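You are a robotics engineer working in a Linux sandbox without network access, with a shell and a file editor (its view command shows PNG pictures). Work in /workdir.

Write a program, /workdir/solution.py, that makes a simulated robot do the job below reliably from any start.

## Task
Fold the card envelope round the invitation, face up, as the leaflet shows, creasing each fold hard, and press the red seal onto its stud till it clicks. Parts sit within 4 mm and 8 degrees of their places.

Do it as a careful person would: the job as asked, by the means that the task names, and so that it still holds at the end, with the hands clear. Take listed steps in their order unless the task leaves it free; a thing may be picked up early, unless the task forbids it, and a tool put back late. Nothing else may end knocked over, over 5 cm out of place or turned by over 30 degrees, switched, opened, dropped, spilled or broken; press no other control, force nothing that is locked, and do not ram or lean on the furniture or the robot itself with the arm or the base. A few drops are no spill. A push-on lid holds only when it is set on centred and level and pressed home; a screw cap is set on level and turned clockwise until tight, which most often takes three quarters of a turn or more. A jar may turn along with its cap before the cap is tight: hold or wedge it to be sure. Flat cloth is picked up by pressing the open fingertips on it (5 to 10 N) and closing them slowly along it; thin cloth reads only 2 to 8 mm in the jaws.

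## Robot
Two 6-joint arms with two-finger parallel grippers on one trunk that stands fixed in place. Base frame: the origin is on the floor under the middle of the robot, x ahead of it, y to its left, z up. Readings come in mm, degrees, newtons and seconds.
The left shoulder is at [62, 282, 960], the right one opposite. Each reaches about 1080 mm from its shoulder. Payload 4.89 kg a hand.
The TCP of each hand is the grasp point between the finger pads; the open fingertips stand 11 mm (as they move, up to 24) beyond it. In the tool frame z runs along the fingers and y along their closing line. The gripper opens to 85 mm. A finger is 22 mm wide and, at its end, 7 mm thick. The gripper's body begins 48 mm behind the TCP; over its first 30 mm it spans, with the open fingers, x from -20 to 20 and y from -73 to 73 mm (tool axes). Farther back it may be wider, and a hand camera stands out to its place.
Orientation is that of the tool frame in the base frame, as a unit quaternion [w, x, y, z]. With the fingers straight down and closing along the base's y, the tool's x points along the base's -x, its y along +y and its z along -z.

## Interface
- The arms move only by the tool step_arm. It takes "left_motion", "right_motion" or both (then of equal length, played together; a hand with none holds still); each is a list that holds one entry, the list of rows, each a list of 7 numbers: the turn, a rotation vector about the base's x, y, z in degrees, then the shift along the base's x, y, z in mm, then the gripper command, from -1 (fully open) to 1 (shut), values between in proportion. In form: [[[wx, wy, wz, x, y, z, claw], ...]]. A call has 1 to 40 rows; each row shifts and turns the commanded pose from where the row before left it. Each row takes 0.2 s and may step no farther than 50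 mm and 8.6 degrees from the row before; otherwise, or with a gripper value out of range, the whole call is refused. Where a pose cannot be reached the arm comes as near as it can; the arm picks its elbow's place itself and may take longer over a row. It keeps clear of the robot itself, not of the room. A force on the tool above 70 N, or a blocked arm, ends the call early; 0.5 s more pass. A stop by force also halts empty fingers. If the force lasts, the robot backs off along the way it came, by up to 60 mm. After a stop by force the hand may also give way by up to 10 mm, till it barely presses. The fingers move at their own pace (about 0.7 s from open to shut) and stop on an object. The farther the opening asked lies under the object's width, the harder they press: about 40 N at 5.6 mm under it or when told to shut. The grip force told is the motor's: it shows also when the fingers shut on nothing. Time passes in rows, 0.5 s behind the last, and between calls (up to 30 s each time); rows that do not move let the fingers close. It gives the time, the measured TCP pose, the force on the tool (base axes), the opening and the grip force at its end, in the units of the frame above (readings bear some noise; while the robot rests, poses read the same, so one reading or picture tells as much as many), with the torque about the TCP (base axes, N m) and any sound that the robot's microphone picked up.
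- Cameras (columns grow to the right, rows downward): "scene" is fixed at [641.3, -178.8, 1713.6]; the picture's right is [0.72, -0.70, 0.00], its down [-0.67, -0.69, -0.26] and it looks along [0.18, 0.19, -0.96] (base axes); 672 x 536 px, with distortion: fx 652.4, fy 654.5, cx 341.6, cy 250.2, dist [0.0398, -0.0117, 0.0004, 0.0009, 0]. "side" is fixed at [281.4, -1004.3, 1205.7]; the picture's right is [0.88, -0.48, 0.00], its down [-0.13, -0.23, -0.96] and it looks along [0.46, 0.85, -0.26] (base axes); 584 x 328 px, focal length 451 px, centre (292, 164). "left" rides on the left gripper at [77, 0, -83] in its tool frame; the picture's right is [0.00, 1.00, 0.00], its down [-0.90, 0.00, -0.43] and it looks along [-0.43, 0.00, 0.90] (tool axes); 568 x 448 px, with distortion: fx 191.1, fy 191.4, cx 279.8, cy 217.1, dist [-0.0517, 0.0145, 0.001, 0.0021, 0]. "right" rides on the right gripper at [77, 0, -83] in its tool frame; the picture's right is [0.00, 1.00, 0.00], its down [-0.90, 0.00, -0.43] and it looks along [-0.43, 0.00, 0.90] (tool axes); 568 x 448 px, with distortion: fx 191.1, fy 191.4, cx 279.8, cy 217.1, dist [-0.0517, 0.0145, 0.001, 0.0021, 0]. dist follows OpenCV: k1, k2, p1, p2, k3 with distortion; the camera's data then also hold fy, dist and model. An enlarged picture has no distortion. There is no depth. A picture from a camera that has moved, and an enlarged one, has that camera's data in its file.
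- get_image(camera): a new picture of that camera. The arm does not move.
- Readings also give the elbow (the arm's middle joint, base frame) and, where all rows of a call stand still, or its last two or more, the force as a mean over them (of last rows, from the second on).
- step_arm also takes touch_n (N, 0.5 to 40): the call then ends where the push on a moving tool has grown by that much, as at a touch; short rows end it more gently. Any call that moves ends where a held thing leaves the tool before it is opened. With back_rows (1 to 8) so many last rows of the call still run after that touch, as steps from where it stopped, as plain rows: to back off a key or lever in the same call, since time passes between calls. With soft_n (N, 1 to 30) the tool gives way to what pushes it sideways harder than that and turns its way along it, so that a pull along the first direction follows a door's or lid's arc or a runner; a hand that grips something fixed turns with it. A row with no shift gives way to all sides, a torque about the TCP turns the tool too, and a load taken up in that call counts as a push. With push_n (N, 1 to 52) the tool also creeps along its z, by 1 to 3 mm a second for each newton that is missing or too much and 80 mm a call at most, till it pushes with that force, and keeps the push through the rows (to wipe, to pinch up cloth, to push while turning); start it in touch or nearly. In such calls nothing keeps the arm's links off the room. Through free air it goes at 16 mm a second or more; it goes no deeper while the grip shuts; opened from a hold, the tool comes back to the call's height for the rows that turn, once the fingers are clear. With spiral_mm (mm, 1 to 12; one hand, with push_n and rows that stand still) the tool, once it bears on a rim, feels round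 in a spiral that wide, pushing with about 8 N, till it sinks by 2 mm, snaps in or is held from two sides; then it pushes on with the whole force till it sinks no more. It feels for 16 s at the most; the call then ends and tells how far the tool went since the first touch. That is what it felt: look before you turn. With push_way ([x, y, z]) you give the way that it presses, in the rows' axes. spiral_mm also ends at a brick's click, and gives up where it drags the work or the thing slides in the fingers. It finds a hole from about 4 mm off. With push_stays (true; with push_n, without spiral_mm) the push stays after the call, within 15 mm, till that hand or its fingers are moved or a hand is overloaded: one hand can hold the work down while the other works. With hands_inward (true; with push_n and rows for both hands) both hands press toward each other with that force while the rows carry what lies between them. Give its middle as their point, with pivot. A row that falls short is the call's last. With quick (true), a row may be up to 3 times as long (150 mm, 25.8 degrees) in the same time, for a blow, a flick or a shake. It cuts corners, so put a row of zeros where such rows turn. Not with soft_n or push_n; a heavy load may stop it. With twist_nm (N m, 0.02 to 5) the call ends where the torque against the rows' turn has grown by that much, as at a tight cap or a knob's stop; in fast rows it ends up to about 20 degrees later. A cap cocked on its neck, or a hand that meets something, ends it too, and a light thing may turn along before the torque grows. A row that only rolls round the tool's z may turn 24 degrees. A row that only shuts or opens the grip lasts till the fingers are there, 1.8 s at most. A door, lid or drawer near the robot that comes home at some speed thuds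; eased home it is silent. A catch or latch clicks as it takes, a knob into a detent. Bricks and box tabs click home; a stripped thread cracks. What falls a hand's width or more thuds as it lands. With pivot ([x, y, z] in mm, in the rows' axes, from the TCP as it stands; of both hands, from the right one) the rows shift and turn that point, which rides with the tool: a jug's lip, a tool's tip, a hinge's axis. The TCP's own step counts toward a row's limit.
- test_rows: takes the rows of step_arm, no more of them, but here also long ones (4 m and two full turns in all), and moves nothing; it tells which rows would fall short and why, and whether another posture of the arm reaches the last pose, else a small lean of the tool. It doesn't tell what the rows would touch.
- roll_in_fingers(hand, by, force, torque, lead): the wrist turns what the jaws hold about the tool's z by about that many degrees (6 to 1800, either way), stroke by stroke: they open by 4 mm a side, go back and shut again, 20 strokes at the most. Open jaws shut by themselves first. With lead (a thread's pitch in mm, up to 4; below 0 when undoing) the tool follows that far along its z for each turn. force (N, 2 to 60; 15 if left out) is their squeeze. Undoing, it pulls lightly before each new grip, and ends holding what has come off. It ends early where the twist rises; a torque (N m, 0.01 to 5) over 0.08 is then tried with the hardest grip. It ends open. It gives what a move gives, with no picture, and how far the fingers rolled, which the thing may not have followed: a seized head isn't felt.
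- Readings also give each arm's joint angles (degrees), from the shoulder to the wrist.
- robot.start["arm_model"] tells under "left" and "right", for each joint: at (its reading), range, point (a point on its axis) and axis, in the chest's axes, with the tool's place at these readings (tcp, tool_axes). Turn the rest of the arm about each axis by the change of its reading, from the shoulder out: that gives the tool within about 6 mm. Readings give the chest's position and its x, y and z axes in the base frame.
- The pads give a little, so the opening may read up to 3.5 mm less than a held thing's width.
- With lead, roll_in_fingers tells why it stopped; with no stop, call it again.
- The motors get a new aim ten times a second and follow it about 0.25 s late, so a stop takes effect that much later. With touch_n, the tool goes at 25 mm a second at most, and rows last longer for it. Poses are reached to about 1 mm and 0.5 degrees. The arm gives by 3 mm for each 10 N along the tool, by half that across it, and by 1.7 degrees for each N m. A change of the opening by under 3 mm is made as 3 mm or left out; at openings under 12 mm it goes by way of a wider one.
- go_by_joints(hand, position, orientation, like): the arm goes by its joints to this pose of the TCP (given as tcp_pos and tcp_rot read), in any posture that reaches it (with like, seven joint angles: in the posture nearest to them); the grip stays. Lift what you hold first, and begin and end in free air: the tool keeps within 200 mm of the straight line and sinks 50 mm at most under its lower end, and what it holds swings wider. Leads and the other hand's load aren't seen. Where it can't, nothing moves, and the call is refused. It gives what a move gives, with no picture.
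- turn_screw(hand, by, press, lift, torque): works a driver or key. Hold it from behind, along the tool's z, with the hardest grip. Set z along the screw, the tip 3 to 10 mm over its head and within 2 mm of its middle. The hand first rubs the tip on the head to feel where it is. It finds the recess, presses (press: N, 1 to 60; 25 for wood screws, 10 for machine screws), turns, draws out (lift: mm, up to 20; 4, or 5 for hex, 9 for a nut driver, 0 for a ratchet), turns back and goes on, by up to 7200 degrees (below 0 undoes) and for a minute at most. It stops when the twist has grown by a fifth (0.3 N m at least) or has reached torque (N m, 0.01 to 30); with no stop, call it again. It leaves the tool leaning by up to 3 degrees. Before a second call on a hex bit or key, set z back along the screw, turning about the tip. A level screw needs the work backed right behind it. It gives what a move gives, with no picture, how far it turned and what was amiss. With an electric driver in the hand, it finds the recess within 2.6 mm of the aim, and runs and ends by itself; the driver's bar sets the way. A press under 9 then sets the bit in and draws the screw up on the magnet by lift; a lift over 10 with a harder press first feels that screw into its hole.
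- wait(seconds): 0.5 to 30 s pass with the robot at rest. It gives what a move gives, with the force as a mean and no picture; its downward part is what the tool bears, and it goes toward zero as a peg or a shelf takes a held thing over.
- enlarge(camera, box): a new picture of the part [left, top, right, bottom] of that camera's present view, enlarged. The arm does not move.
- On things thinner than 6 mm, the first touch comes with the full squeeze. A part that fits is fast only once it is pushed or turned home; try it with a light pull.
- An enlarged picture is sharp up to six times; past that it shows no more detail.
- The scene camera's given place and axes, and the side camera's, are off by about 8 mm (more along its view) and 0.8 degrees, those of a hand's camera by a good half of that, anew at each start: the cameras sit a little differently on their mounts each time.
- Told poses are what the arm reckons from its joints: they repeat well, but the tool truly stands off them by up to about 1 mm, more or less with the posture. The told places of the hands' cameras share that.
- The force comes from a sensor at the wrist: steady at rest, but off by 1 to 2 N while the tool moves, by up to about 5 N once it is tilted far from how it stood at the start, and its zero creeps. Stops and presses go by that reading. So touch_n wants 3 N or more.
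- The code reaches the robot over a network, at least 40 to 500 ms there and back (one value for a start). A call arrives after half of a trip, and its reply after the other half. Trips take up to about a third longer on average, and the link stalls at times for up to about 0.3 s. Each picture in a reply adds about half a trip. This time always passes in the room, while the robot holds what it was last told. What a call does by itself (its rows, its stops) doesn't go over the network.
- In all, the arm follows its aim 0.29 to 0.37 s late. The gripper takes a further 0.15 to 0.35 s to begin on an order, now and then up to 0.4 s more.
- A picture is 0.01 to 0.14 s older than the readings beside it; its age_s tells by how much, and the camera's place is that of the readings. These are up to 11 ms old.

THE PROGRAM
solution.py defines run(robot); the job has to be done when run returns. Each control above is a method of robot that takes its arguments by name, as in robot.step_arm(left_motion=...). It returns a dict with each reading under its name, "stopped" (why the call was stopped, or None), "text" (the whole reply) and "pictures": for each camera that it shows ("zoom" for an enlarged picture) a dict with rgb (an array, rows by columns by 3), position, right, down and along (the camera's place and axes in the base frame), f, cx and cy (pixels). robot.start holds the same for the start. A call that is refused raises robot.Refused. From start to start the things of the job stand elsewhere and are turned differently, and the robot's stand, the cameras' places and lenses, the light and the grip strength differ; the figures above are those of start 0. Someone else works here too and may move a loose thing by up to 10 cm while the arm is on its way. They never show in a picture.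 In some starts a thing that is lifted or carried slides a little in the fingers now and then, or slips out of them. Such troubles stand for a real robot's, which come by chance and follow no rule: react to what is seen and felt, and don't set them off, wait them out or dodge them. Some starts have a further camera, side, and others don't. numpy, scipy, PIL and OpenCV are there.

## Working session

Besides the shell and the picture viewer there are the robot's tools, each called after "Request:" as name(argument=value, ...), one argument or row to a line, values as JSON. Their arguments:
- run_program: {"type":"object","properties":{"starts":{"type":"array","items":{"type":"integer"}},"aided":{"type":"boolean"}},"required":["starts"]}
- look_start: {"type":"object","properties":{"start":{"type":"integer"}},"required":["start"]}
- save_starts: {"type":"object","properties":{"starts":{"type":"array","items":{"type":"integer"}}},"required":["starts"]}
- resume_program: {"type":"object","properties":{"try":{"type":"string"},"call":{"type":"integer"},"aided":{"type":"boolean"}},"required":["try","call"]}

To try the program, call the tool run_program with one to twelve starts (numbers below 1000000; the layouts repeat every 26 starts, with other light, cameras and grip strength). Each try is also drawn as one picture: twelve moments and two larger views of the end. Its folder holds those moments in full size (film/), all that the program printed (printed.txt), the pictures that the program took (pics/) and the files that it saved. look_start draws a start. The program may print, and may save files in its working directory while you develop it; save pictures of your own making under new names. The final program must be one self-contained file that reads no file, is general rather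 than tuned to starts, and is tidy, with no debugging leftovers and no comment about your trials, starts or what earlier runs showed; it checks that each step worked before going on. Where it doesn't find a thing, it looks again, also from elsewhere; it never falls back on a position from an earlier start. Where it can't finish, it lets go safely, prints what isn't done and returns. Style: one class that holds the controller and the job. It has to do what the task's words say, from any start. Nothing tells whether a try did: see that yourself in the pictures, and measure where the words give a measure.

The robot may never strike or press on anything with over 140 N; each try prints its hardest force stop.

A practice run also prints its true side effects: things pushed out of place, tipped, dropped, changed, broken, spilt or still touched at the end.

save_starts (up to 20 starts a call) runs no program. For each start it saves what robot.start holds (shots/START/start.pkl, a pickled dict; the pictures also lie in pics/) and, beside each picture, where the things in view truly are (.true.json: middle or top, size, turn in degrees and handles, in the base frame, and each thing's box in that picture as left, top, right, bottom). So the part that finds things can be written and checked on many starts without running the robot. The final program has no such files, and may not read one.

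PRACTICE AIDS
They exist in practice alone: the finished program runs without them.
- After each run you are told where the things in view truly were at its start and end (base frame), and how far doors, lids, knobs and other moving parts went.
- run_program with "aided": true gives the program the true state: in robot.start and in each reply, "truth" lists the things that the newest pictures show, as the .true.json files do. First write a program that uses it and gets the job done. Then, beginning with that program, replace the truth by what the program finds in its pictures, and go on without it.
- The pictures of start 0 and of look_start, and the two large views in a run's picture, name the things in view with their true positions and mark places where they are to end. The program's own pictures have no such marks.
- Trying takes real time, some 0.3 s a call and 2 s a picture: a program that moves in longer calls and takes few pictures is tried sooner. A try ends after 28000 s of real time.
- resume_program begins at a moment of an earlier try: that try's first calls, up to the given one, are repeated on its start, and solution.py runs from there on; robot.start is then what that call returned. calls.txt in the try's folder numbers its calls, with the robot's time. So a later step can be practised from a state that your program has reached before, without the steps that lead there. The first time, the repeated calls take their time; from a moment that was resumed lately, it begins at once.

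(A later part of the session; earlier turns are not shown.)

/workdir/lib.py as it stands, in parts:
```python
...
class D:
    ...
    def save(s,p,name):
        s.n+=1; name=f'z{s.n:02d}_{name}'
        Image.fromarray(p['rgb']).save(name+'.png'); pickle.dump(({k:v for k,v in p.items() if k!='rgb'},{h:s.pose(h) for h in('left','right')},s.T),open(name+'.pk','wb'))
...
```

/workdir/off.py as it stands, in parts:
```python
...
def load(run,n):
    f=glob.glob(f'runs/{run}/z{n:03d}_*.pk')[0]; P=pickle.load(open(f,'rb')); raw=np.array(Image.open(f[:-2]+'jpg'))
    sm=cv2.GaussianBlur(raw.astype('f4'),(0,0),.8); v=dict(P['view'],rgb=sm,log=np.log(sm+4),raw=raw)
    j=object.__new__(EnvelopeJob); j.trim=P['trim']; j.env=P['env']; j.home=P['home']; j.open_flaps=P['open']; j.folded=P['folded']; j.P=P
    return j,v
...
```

```bash
cd /workdir && cat mont.py | head -30; for s in 2075 2074; do echo $s; awk '{printf "%s:%s%s ", $1, int($2), ($4=="enlarge"?"E":"")}' runs/029_start$s/calls.txt | cut -c1-1500; echo; done
```

```text
import sys
from PIL import Image
def mont(files,out,cols=3,scale=1):
    ims=[Image.open(f).convert('RGB') for f in files]
    if scale!=1: ims=[i.resize((int(i.width*scale),int(i.height*scale)),Image.LANCZOS) for i in ims]
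    w=max(i.width for i in ims);h=max(i.height for i in ims)
    rows=(len(ims)+cols-1)//cols
    W=Image.new('RGB',(w*cols,h*rows))
    for j,i in enumerate(ims): W.paste(i,((j%cols)*w,(j//cols)*h))
    W.save(out)
if __name__=='__main__':
    mont(sys.argv[4:],sys.argv[1],int(sys.argv[2]),float(sys.argv[3]))
2075
1:0E 2:2 3:4 4:5E 5:8 6:8E 7:14 8:14E 9:19 10:19E 11:21 12:25 13:25E 14:32 15:32E 16:36 17:36E 18:38 19:42 20:44 21:46 22:50 23:52 24:52E 25:52E 26:56 27:56E 28:57E 29:59 30:61 31:61E 32:61E 33:61E 34:63 35:63E 36:64E 37:64E 38:66 39:68 40:69 41:73 42:73E 43:73E 44:73E 45:74E 46:75 47:75E 48:75E 49:75E 50:75E 51:77 52:77E 53:78E 54:78E 55:78E 56:79 57:79E 58:80E 59:80E 60:80E 61:81 62:84 63:88 64:92 65:94 66:94E 67:94E 68:96 69:98 70:100 71:102 72:104 73:105 74:107 75:108 76:110 77:112 78:114 79:116 80:119 81:120 82:122 83:122E 84:122E 85:124 86:126 87:129 88:130 89:130E 90:130E 91:130E 92:131 93:133 94:134 95:134E 96:135E 97:135E 98:137 99:143 100:144 101:146 102:147 103:150 104:153 105:154 106:155 107:157 108:159 109:160 110:161 111:163 112:164 113:166 114:167 115:169 116:170 117:172 118:174 119:176 120:178 121:178E 122:178E 123:181 124:183 125:185 126:186 127:186E 128:186E 129:186E 130:187 131:189 132:191 133:191E 134:191E 135:191E 136:193 137:199 138:201 139:202 140:204 141:206 142:208 143:210 144:211 145:213 146:214 147:216 148:217 149:218 150:220 151:222 152:223 153:225 154:226 155:228 156:231 157:232 158:235 159:235E 160:235E 161:237 162:242 163:244 164:245 165:245E 166:245E 167:245E 168:247 169:248 170:250 171:250E 172:250E 173:250E 174:252 175:261 176:262 177:264 178:265 179:267 180:270 181:272 182:274 183:275 184:276 185:278 186:280 187:281 188:282 189:284 190:286 191:287 192:288 193:290 194:292 195:297 196:298 197:301 198:301E 199:301E 200:303 201:305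 202:308 203:3

2074
1:0E 2:2 3:4 4:4E 5:8 6:8E 7:14 8:14E 9:19 10:19E 11:21 12:25 13:25E 14:31 15:31E 16:35 17:36E 18:37 19:42 20:43 21:45 22:49 23:51 24:51E 25:51E 26:55 27:56E 28:56E 29:58 30:60 31:60E 32:60E 33:60E 34:62 35:62E 36:62E 37:63E 38:65 39:66 40:68 41:71 42:71E 43:72E 44:72E 45:72E 46:73 47:73E 48:73E 49:73E 50:74E 51:75 52:75E 53:76E 54:76E 55:76E 56:77 57:77E 58:77E 59:78E 60:78E 61:79 62:82 63:85 64:89 65:91 66:91E 67:91E 68:93 69:95 70:98 71:99 72:99E 73:99E 74:99E 75:100 76:102 77:103 78:103E 79:103E 80:104E 81:106 82:111 83:113 84:114 85:116 86:118 87:121 88:122 89:123 90:125 91:126 92:128 93:129 94:130 95:132 96:134 97:135 98:136 99:138 100:139 101:141 102:143 103:145 104:145E 105:145E 106:147 107:149 108:151 109:152 110:152E 111:152E 112:152E 113:154 114:155 115:157 116:157E 117:157E 118:157E 119:159 120:165 121:166 122:167 123:169 124:171 125:174 126:175 127:176 128:178 129:179 130:181 131:182 132:183 133:185 134:187 135:188 136:189 137:191 138:192 139:195 140:196 141:199 142:199E 143:199E 144:202 145:207 146:209 147:210 148:211E 149:211E 150:211E 151:212 152:213 153:215 154:215E 155:215E 156:215E 157:217 158:226 159:227 160:228 161:230 162:232 163:234 164:236 165:238 166:239 167:240 168:242 169:244 170:245 171:246 172:248 173:249 174:250 175:252 176:253 177:255 178:260 179:261 180:264 181:264E 182:264E 183:267 184:269 185:272 186:273 187:273E 188:273E 189:273E 190:274 191:276 192:277 193:277E 194:277E 195:277E 196:280 197:288 198:290 199:292 200:294 201:296 202:299 203:30
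```

```bash
cd /workdir && P=runs/029_start2075/pics; python3 mont.py view/a.png 3 0.7 $P/057_zoom.png $P/058_zoom.png $P/066_zoom.png $P/067_zoom.png $P/083_zoom.png $P/084_zoom.png
```

```text
Traceback (most recent call last):
  File "/workdir/mont.py", line 12, in <module>
    mont(sys.argv[4:],sys.argv[1],int(sys.argv[2]),float(sys.argv[3]))
    ~~~~^^^^^^^^^^^^^^^^^^^^^^^^^^^^^^^^^^^^^^^^^^^^^^^^^^^^^^^^^^^^^^
  File "/workdir/mont.py", line 4, in mont
    ims=[Image.open(f).convert('RGB') for f in files]
         ~~~~~~~~~~^^^
FileNotFoundError: [Errno 2] No such file or directory: 'runs/029_start2075/pics/057_zoom.png'
```

View /workdir/view/a.png

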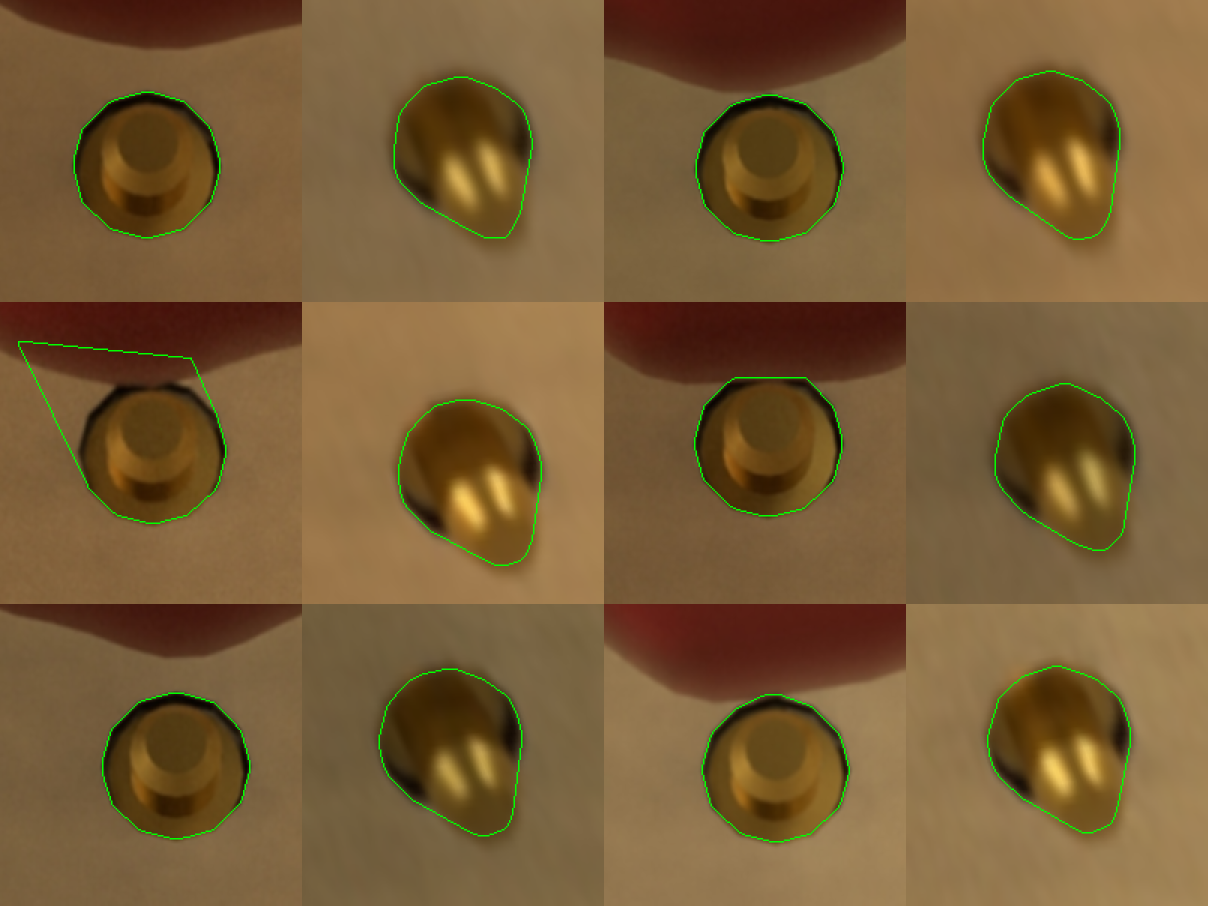

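```bash
cd /workdir && ls runs/029_start2075/pics | grep png | tr '\n' ' ' | cut -c1-900; ls runs/029_start2075/film; ls runs/029_start2075
```

```text
000_left.png 000_right.png 000_scene.png 000_side.png 001_zoom.png 004_zoom.png 007_zoom.png 010_zoom.png 012_zoom.png 016_zoom.png 019_zoom.png 021_zoom.png 031_zoom.png 032_zoom.png 035_zoom.png 036_zoom.png 039_zoom.png 040_zoom.png 041_zoom.png 044_zoom.png 045_zoom.png 046_zoom.png 052_zoom.png 053_zoom.png 054_zoom.png 055_zoom.png 058_zoom.png 059_zoom.png 060_zoom.png 061_zoom.png 063_zoom.png 064_zoom.png 065_zoom.png 066_zoom.png 068_zoom.png 069_zoom.png 070_zoom.png 072_zoom.png 080_zoom.png 081_zoom.png 101_zoom.png 102_zoom.png 108_zoom.png 109_zoom.png 110_zoom.png 114_zoom.png 115_zoom.png 116_zoom.png 145_zoom.png 146_zoom.png 152_zoom.png 153_zoom.png 154_zoom.png 159_zoom.png 160_zoom.png 161_zoom.png 188_zoom.png 189_zoom.png 195_zoom.png 196_zoom.png 197_zoom.png 202_zoom.png 203_zoom.png 204_zoom.png 232_zoom.png 233_zoom.png 238_zoom.png 239_zoom.png 240_zoom.png 2
00_0s.png
01_32s.png
02_57s.png
03_75s.png
04_100s.png
05_129s.png
06_162s.png
07_202s.png
08_250s.png
09_297s.png
10_365s.png
11_444s.png
calls.txt
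film
film.png
pics
printed.txt
solution.py
```

```bash
cd /workdir && P=runs/029_start2075/pics; python3 mont.py view/a.png 3 0.7 $P/068_zoom.png $P/070_zoom.png $P/080_zoom.png $P/081_zoom.png $P/101_zoom.png $P/102_zoom.png
```

```text
(no output)
```

View /workdir/view/a.png

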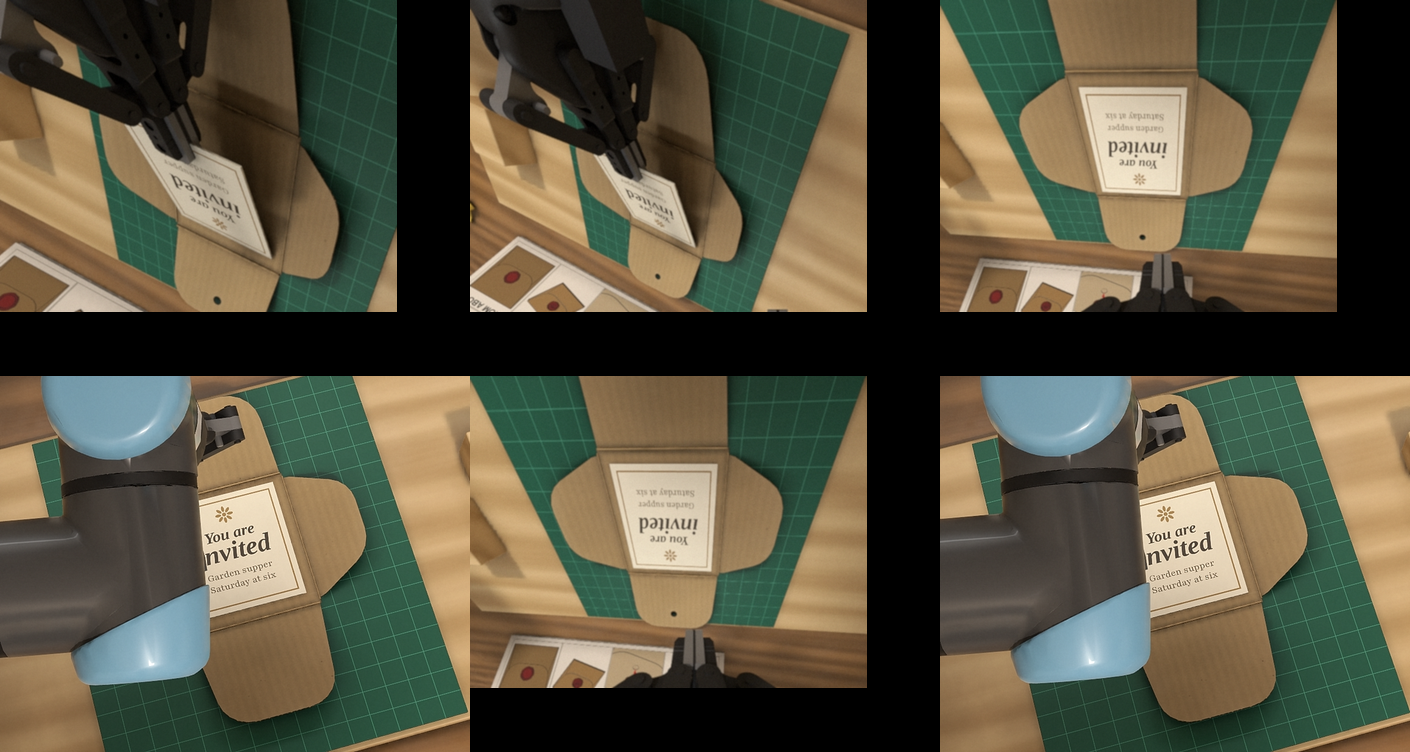

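```bash
cd /workdir && cat > v31.py <<'E'
import json,numpy as np,cv2,glob,sys
from PIL import Image
ims=[]
for s in [2066,2067,2069,2072,2075,2077]:
    P=f'runs/029_start{s}/pics/001_zoom'
    j=json.load(open(P+'.json')); im=np.array(Image.open(P+'.png').convert('RGB'))
    if s==2066: print(j)
    pos=np.array(j['position']);ax=np.array([j['right'],j['down'],j['along']])
    X,Y=np.meshgrid(np.arange(1150,500,-1.5),np.arange(600,-600,-1.5),indexing='ij')
    p=(np.stack([X,Y,np.full_like(X,745)],-1)-pos)@ax.T
    uv=np.array([j['cx'],j['cy']])+j['f']*p[...,:2]/p[...,2:]
    ims.append(cv2.remap(im,uv.astype(np.float32),None,cv2.INTER_LINEAR))
Image.fromarray(np.vstack([np.hstack(ims[i:i+2]) for i in (0,2,4)])).save('view/a.png')
E
python3 v31.py
```

```text
{'position': [591.0, 71.2, 1747.6], 'right': [-0.1063, -0.9943, 0.0], 'down': [-0.9652, 0.1032, -0.2405], 'along': [0.2391, -0.0256, -0.9707], 'f': 665.0, 'cx': 341.9, 'cy': 251.3, 'age_s': 0.084}
```

View /workdir/view/a.png

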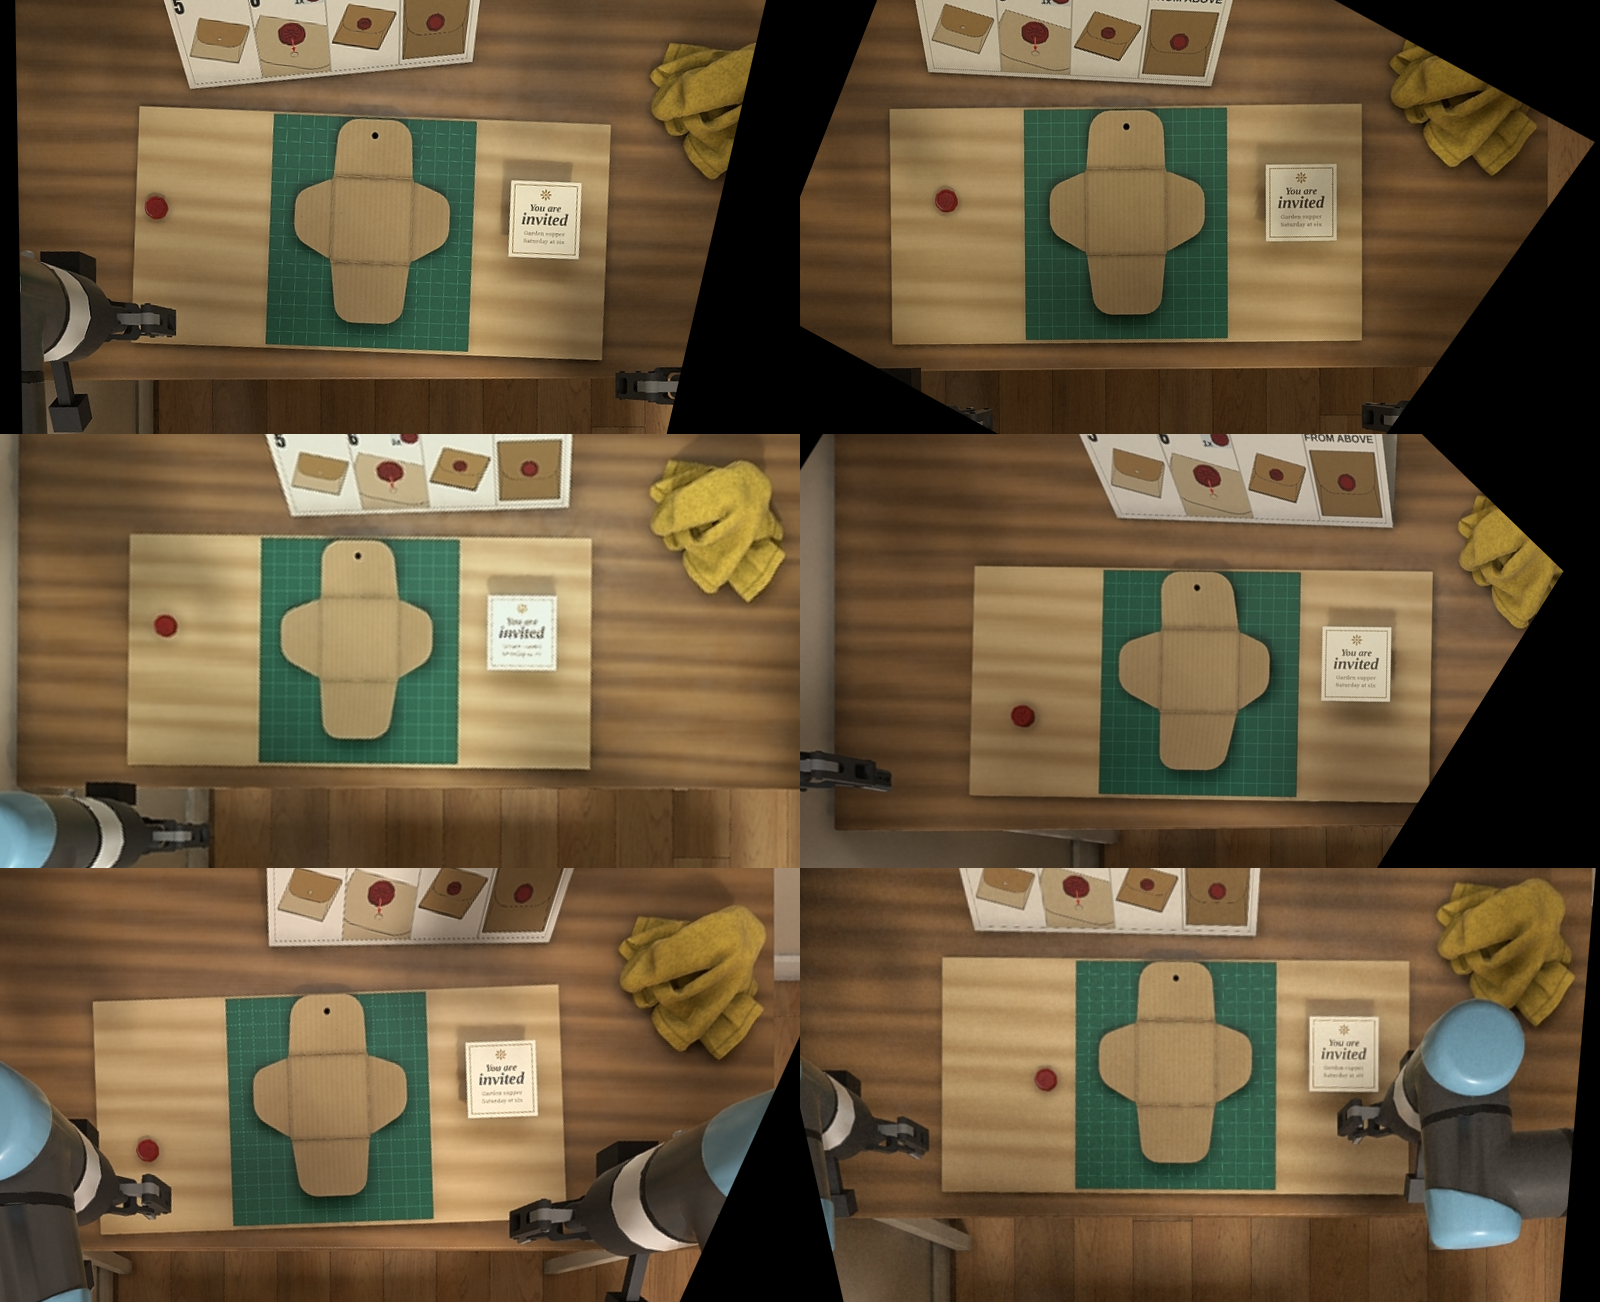

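```bash
cd /workdir && ls -d runs/028*; for s in 1 8; do echo "== $s"; grep -E "DROPPED|lies|card offset|push|grip|!!!!|>>|FORCE|touch" runs/028_start$s/log.txt | sed -n 3,48p | cut -c1-190; done
```

```text
runs/028_start1
runs/028_start16
runs/028_start24
runs/028_start3
runs/028_start5
runs/028_start8
== 1
[46] right grip 0 1.6 27.1
[50] right grip 70 70.7 0.1
[52] right grip 0 0.0 25.0
[52] DROPPED at -200
[54] lies [  28.1 -194.4   23.5] 0.19865198365418707 tilt 30 le20 lo14 ri20 to15
[57] !!!! the invitation is not in the hand
[70] card offset [  28.1 -193.9   23.3    0.1  -29.8   -0.1] true [  28.1 -194.4   23.5] 0.0 tilt 30 le20 lo14 ri20 to15
[74] right push 4 tcp [  24.7 -207.3   53.8] F [-0.3  1.7  4.6]
[76] right push 4 tcp [-133.4 -208.1   20.6] F [3.4 2.3 3.4]
[77] right push 4 tcp [-163.9 -241.9   20.5] F [1.7 3.3 2.8]
[90] card offset [ -24.8 -189.3   23.9   10.1  -26.4   -0. ] true [ -23.8 -189.5   23.5] 10.0 tilt 27 le20 lo14 ri20 to15
[94] right push 4 tcp [ -28.1 -203.5   53.6] F [-0.6  1.4  5.2]
[96] right push 4 tcp [-135.5 -203.8   20.4] F [3.5 2.6 4.2]
[97] right push 4 tcp [-169.3 -241.3   20.5] F [1.3 2.7 2. ]
[110] card offset [ -49.  -183.7   21.5   10.   -23.4   -0. ] true [ -48.7 -184.5   20.5] 10.0 tilt 24 le20 lo14 ri20 to15
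[114] right push 4 tcp [ -52.5 -197.3   51.1] F [-0.3  1.5  3.9]
[115] right push 4 tcp [-136.5 -197.7   20.4] F [-1.1  1.4  8.2]
[116] right push 4 tcp [-168.5 -241.2   20.3] F [1.8 2.6 3.8]
[129] card offset [ -53.7 -181.1   20.6   12.4  -22.3   -0. ] true [ -52.7 -181.5   19.5] 12.0 tilt 22 le20 lo14 ri20 to15
[133] right push 4 tcp [ -57.7 -195.1   50.1] F [-0.3  1.1  5.3]
[134] right push 4 tcp [-136.7 -195.    20.3] F [0.9 0.8 0. ]
[135] right push 4 tcp [-170.1 -240.5   20.5] F [1.7 1.9 4.5]
[148] card offset [ -58.3 -180.6   20.3   12.7  -22.    -0.1] true [ -57.6 -181.4   19.5] 13.0 tilt 22 le20 lo14 ri20 to15
[152] right push 4 tcp [ -61.6 -194.    49.5] F [-1.   1.   5.2]
[153] right push 4 tcp [-135.3 -194.3   22.4] F [2.3 0.4 4.9]
[154] right push 4 tcp [-169.5 -239.1   20.3] F [1.7 3.9 4.1]
[167] card offset [ -79.3 -189.4    0.4   22.4    1.2   -0.5] true [ -78.5 -189.4   -0.5] 22.0 tilt 1 le20 lo14 ri20 to15
[171] right push 4 tcp [ -83.2 -202.7   23.9] F [ 0.8  0.8 -0.7]
[172] right push 4 tcp [ -83.1 -202.9   23.1] F [0.  1.6 4.7]
[173] right push 4 tcp [-135.5 -203.3   23. ] F [3.  0.1 3.2]
[174] right push 4 tcp [-171.2 -238.3   21.9] F [1.4 2.3 4.3]
[187] card offset [-159.5 -223.1   -1.     9.3   -0.    -0.2] true [-158.3 -223.7   -1.5] 9.0 tilt 0 le20 lo14 ri20 to15
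[191] right push 4 tcp [-162.8 -236.8   24.4] F [ 0.5  1.4 -0.3]
[192] right push 4 tcp [-162.8 -236.9   21.8] F [-0.6  1.7  4.3]
[193] right push 4 tcp [-137.5 -236.7   21.5] F [-1.2  1.2  4.2]
[194] right push 4 tcp [-168.  -239.8   21.8] F [2.6 1.3 3.2]
[207] card offset [-161.3 -226.6   -0.8    2.    -0.1   -0.1] true [-160.3 -226.7   -1.5] 2.0 tilt 0 le20 lo14 ri20 to15
[211] left push 4 tcp [-111.2 -214.    25.6] F [ 1.5 -1.1  0.7]
[212] left push 4 tcp [-111.1 -214.3   25. ] F [ 1.  -0.8  4.2]
   >> [218] stopped in row 2 (right hand): the force on the tool changed by as much as was asked; the commanded pose now lies on the row's line, as far along as the tool got
[218] right touch  tcp [-243.4 -229.8   16.6] F [-0.5 -1.1  0.6]
[223] right grip 0 0.0 27.3
[226] !!!! the jaws missed the invitation
[239] card offset [-161.2 -226.6   -0.9    1.9   -0.1   -0.1] true [-160.4 -226.7   -1.5] 2.0 tilt 0 le20 lo14 ri20 to15
[243] left push 4 tcp [-111.6 -214.8   26.1] F [ 1.6 -1.   0.2]
[244] left push 4 tcp [-111.5 -214.7   24.9] F [ 1.  -0.2  3.3]
== 8
[46] right grip 0 1.6 28.1
[50] right grip 70 69.8 0.1
[52] right grip 0 0.0 25.0
[52] DROPPED at -165
[54] lies [  29.4 -170.6    0.2] -0.6152984646458145 tilt 2 le20 lo14 ri20 to15
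[57] !!!! the invitation is not in the hand
[70] card offset [  28.6 -170.     1.    -1.     2.    -0. ] true [  29.3 -170.6    0.2] 0.0 tilt 2 le20 lo14 ri20 to15
[74] right push 4 tcp [  25.  -184.4   31.2] F [-1.  -1.5  1.6]
[75] right push 4 tcp [  25.2 -184.2   28.4] F [ 0.  -1.9  3.3]
[77] right push 4 tcp [-140.7 -182.4   20.8] F [ 0.7 -2.3  1.6]
[78] right push 4 tcp [-170.7 -238.4   20.7] F [0.2 0.  3.7]
[91] card offset [  28.6 -170.     1.2   -0.9    2.    -0. ] true [  28.8 -170.     0.2] -1.0 tilt 2 le20 lo14 ri20 to15
[95] right push 4 tcp [  24.9 -184.    28.9] F [-0.7 -2.5  1.5]
[96] right push 4 tcp [  25.  -183.8   28.1] F [-0.4 -1.8  3.9]
[98] right push 4 tcp [-133.7 -182.7   20.7] F [ 1.6 -1.4  4.4]
[99] right push 4 tcp [-163.9 -238.9   20.9] F [-0.1 -2.   1.4]
[112] card offset [  28.6 -170.     1.1   -0.9    2.    -0. ] true [  28.7 -170.6    0.2] -1.0 tilt 2 le20 lo14 ri20 to15
[116] right push 4 tcp [  24.7 -184.2   30.2] F [-0.3 -2.3  1.1]
[117] right push 4 tcp [  25.1 -184.2   28. ] F [-0.2 -1.4  4.1]
[119] right push 4 tcp [-137.9 -183.    20.6] F [ 1.9 -1.5  3.7]
[120] right push 4 tcp [-167.8 -238.3   20.8] F [0.1 0.3 3.9]
[133] card offset [  28.5 -170.     1.1   -0.9    2.    -0. ] true [  28.9 -170.1    0.2] -1.0 tilt 2 le20 lo14 ri20 to15
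[137] right push 4 tcp [  24.7 -183.4   31.1] F [-0.6 -1.9  0.7]
[138] right push 4 tcp [  24.5 -183.1   27.3] F [-0.2 -1.2  3.9]
[140] right push 4 tcp [-130.7 -182.8   20.7] F [ 2.3 -2.2  4.1]
[141] right push 4 tcp [-160.8 -238.8   20.5] F [ 0.9 -0.2  4.3]
[154] card offset [  28.6 -170.     1.2   -0.9    2.    -0. ] true [  28.9 -170.6    0.2] -1.0 tilt 2 le20 lo14 ri20 to15
[158] right push 4 tcp [  24.7 -183.8   29.3] F [-0.5 -2.6  0.7]
[159] right push 4 tcp [  24.6 -183.9   27.9] F [-0.9 -1.8  4.9]
[161] right push 4 tcp [-135.  -183.7   20.4] F [ 1.4 -3.3  4.2]
[162] right push 4 tcp [-165.2 -239.8   20.8] F [ 0.1 -0.8  3.8]
[175] card offset [  28.6 -170.     1.1   -0.9    2.    -0. ] true [  29.  -170.5    0.2] -1.0 tilt 2 le20 lo14 ri20 to15
[179] right push 4 tcp [  24.7 -183.4   30.1] F [-0.4 -2.1  0.7]
[180] right push 4 tcp [  24.7 -183.1   27.8] F [-1.1 -1.9  4. ]
[182] right push 4 tcp [-135.  -182.8   20.7] F [ 1.9 -1.7  4.1]
[183] right push 4 tcp [-165.4 -239.7   20.8] F [-0.1 -1.9  4.5]
[196] card offset [  28.6 -170.     1.1   -0.9    2.    -0.1] true [  29.3 -170.4    0.2] -1.0 tilt 2 le20 lo14 ri20 to15
[200] right push 4 tcp [  24.6 -183.3   29.8] F [-0.1 -2.6  0.7]
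[201] right push 4 tcp [  24.8 -183.1   27.4] F [-0.7 -1.8  4.7]
[203] right push 4 tcp [-128.7 -183.5   20.8] F [ 2.2 -1.8  4.3]
[204] right push 4 tcp [-158.4 -239.7   20.8] F [-0.8 -1.5  4.4]
[217] card offset [  28.6 -170.     1.1   -0.9    2.    -0. ] true [  28.7 -170.8    0.2] -1.0 tilt 2 le20 lo14 ri20 to15
[221] right push 4 tcp [  24.4 -183.5   29. ] F [-0.1 -2.6  1.5]
[222] right push 4 tcp [  24.4 -183.5   27.6] F [ 0.2 -1.5  5.5]
[224] right push 4 tcp [-128.  -183.3   20.7] F [ 1.7 -2.2  5.1]
[225] right push 4 tcp [-157.8 -237.4   20.9] F [ 0.8 -0.2  4.7]
```

```bash
cd /workdir && for s in 3 16 24; do echo "== $s"; grep -E "DROPPED|lies|card offset|right push|left push 4|!!!!|>>|FORCE|touch" runs/028_start$s/log.txt | sed -n 2,24p | cut -c1-170; done
```

```text
== 3
[52] DROPPED at -135
[54] lies [  20.1 -142.1    0.6] -8.76295952083406 tilt 3 le20 lo13 ri1 to14
[57] !!!! the invitation is not in the hand
[70] card offset [  21.3 -141.3    2.2   -8.5    2.9    0.3] true [  20.8 -142.3    0.6] -9.0 tilt 3 le20 lo13 ri1 to14
[74] right push 4 tcp [  17.6 -154.6   33. ] F [-0.9 -2.4  2. ]
[76] right push 4 tcp [-133.4 -152.1   23.4] F [-0.4 -3.6  4.4]
[77] right push 4 tcp [-161.8 -240.    19.9] F [-0.3 -1.5  2.5]
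[90] card offset [ -77.5 -152.2    2.    -7.5    3.1   -0.2] true [ -77.4 -152.7    0.6] -7.0 tilt 3 le20 lo13 ri2 to14
[94] right push 4 tcp [ -80.7 -166.    32.7] F [-0.8 -2.3  2. ]
[95] right push 4 tcp [-135.9 -165.2   22.7] F [ 0.1 -2.   3.6]
[96] right push 4 tcp [-164.5 -240.5   21.1] F [-1.2 -1.6  3.8]
[109] card offset [-103.9 -214.    -1.    -0.8   -0.1   -0.1] true [-103.7 -214.4   -2.4] 0.0 tilt 0 le20 lo13 ri7 to14
[113] right push 4 tcp [-107.  -227.9   30.1] F [-0.8 -2.2  1.9]
[114] right push 4 tcp [-134.7 -228.    23.6] F [ 0.  -2.2  1.8]
[115] right push 4 tcp [-164.1 -242.5   21.5] F [-0.6 -2.7  3. ]
[128] card offset [-121.3 -222.6   -1.    -0.5   -0.2   -0.1] true [-121.6 -222.8   -2.4] 0.0 tilt 0 le20 lo13 ri7 to14
[132] right push 4 tcp [-124.8 -236.    30.1] F [-1.  -2.6  2. ]
[133] right push 4 tcp [-135.2 -236.8   27.1] F [-0.7 -2.5  1.7]
[134] right push 4 tcp [-164.3 -241.5   21.4] F [-0.1 -2.4  1.8]
[147] card offset [-121.2 -222.6   -1.1   -0.5   -0.2   -0.1] true [-121.5 -222.8   -2.4] 0.0 tilt 0 le20 lo13 ri7 to14
[151] right push 4 tcp [-125.4 -235.6   30.1] F [-0.5 -3.   2. ]
[152] right push 4 tcp [-134.9 -236.    27.1] F [ 0.  -2.2  2. ]
[153] right push 4 tcp [-164.9 -241.3   21.1] F [ 0.3 -2.2  3.5]
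== 16
[52] DROPPED at -95
[54] lies [ 11.6 -94.7   3.1] -8.942597854552623 tilt 2 le20 lo13 ri0 to14
[57] !!!! the invitation is not in the hand
[70] card offset [ 11.8 -95.    4.1  -8.9   1.7  -0. ] true [ 11.9 -94.8   3.1] -9.0 tilt 2 le20 lo13 ri0 to14
[78] right push 4 tcp [   7.5 -108.3   30.5] F [-0.8  1.2  0.2]
[79] right push 4 tcp [   7.6 -107.9   26. ] F [-2.3  2.9  4.7]
[80] right push 4 tcp [  -0.9 -108.6   26. ] F [1.7 0.7 3.4]
[82] right push 4 tcp [ -1.4 -13.2  26.1] F [ 0.1 -0.5  3.6]
[96] card offset [ 7.2 -9.9  3.4 -7.4  0.  -0.3] true [ 6.9 -9.6  3.1] -8.0 tilt 0 le9 lo13 ri4 to6
[104] right push 4 tcp [  4.  -23.5  29. ] F [-1.2  0.8  0.6]
[105] right push 4 tcp [  4.1 -23.2  26.3] F [-1.4  0.6  4.7]
[106] right push 4 tcp [ -0.9 -23.4  26. ] F [1.3 0.9 4.1]
[107] right push 4 tcp [ -0.9 -14.1  26.2] F [-2.2 -1.4  3.1]
[121] card offset [ 5.3 -2.3  3.  -6.9  0.1 -0. ] true [ 5.3 -1.9  2.1] -7.0 tilt 0 le8 lo13 ri6 to6
[129] right push 4 tcp [  1.6 -16.4  28.6] F [-0.6  1.1  0. ]
[130] right push 4 tcp [  1.5 -16.3  26.2] F [-0.2  0.6  4.5]
[131] right push 4 tcp [ -1.6 -17.1  26.2] F [0.  1.7 3.4]
[132] right push 4 tcp [ -0.9 -15.3  26.1] F [-1.2 -1.   3.6]
[146] card offset [ 4.3 -2.   3.  -6.7  0.1 -0.1] true [ 4.  -1.8  2.1] -7.0 tilt 0 le8 lo13 ri6 to6
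[154] right push 4 tcp [  0.2 -16.   31.6] F [-1.2  0.8  1.3]
[155] right push 4 tcp [  0.7 -15.8  28.1] F [-1.1  0.6  0.7]
[156] right push 4 tcp [  0.7 -15.5  26.2] F [-0.5  0.7  4.2]
[157] right push 4 tcp [ -1.2 -16.2  26. ] F [-0.3  1.8  3.3]
== 24
[52] DROPPED at -45
[54] lies [ 26.1 -53.4   5.5] 12.87811972537467 tilt 3 le20 lo14 ri6 to14
[57] !!!! the invitation is not in the hand
[69] card offset [ 24.9 -52.3   6.6  12.5  -3.1  -0.6] true [ 25.9 -53.3   5.5] 13.0 tilt 3 le20 lo14 ri6 to14
[77] right push 4 tcp [ 21.4 -66.6  38. ] F [-3.2 -0.5  1.8]
[78] right push 4 tcp [ -6.2 -65.8  30.3] F [-3.  -0.7  1.7]
[79] right push 4 tcp [ -5.8 -13.3  26.1] F [-3.  -2.2  3.7]
[93] card offset [ 26.1 -22.1   4.1  11.5  -0.8  -0.3] true [ 27.2 -23.1   2.5] 12.0 tilt 1 le11 lo14 ri4 to4
[101] right push 4 tcp [ 22.2 -36.1  35. ] F [-3.6 -0.3  1.7]
[102] right push 4 tcp [ -6.2 -34.5  26.8] F [-3.1 -0.5  1.9]
[103] right push 4 tcp [ -6.5 -13.5  26.4] F [-3.2 -2.1  3.6]
[117] card offset [26.5 -5.1  3.8 11.5 -0.5 -0.3] true [27.7 -5.3  2.5] 12.0 tilt 1 le11 lo14 ri6 to3
[125] right push 4 tcp [ 22.8 -19.   34.1] F [-3.6 -0.4  1.6]
[126] right push 4 tcp [ 23.  -19.4  31.7] F [-3.3 -0.2  1.6]
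[127] right push 4 tcp [ 22.4 -19.2  28.9] F [-3.3 -0.5  1.5]
[128] right push 4 tcp [ 23.  -18.9  26.3] F [-5.1 -1.   4.1]
[129] right push 4 tcp [ -5.5 -18.2  26.3] F [-1.8 -0.5  3.9]
[130] right push 4 tcp [ -6.  -13.3  26.4] F [-3.3 -2.   3.5]
[144] card offset [16.2 -0.6  3.6 10.4 -0.3 -0.2] true [17.  -1.6  2.5] 11.0 tilt 0 le6 lo14 ri6 to3
[152] right push 4 tcp [ 12.7 -15.   34.6] F [-3.9 -0.1  1.8]
[153] right push 4 tcp [ -6.4 -14.2  28.7] F [-2.9 -0.8  1.3]
[154] right push 4 tcp [ -5.6 -13.6  26.3] F [-3.   0.3  2.6]
[168] card offset [16.2 -0.6  3.6 10.4 -0.2 -0.3] true [16.8 -1.4  2.5] 11.0 tilt 0 le6 lo14 ri6 to3
```

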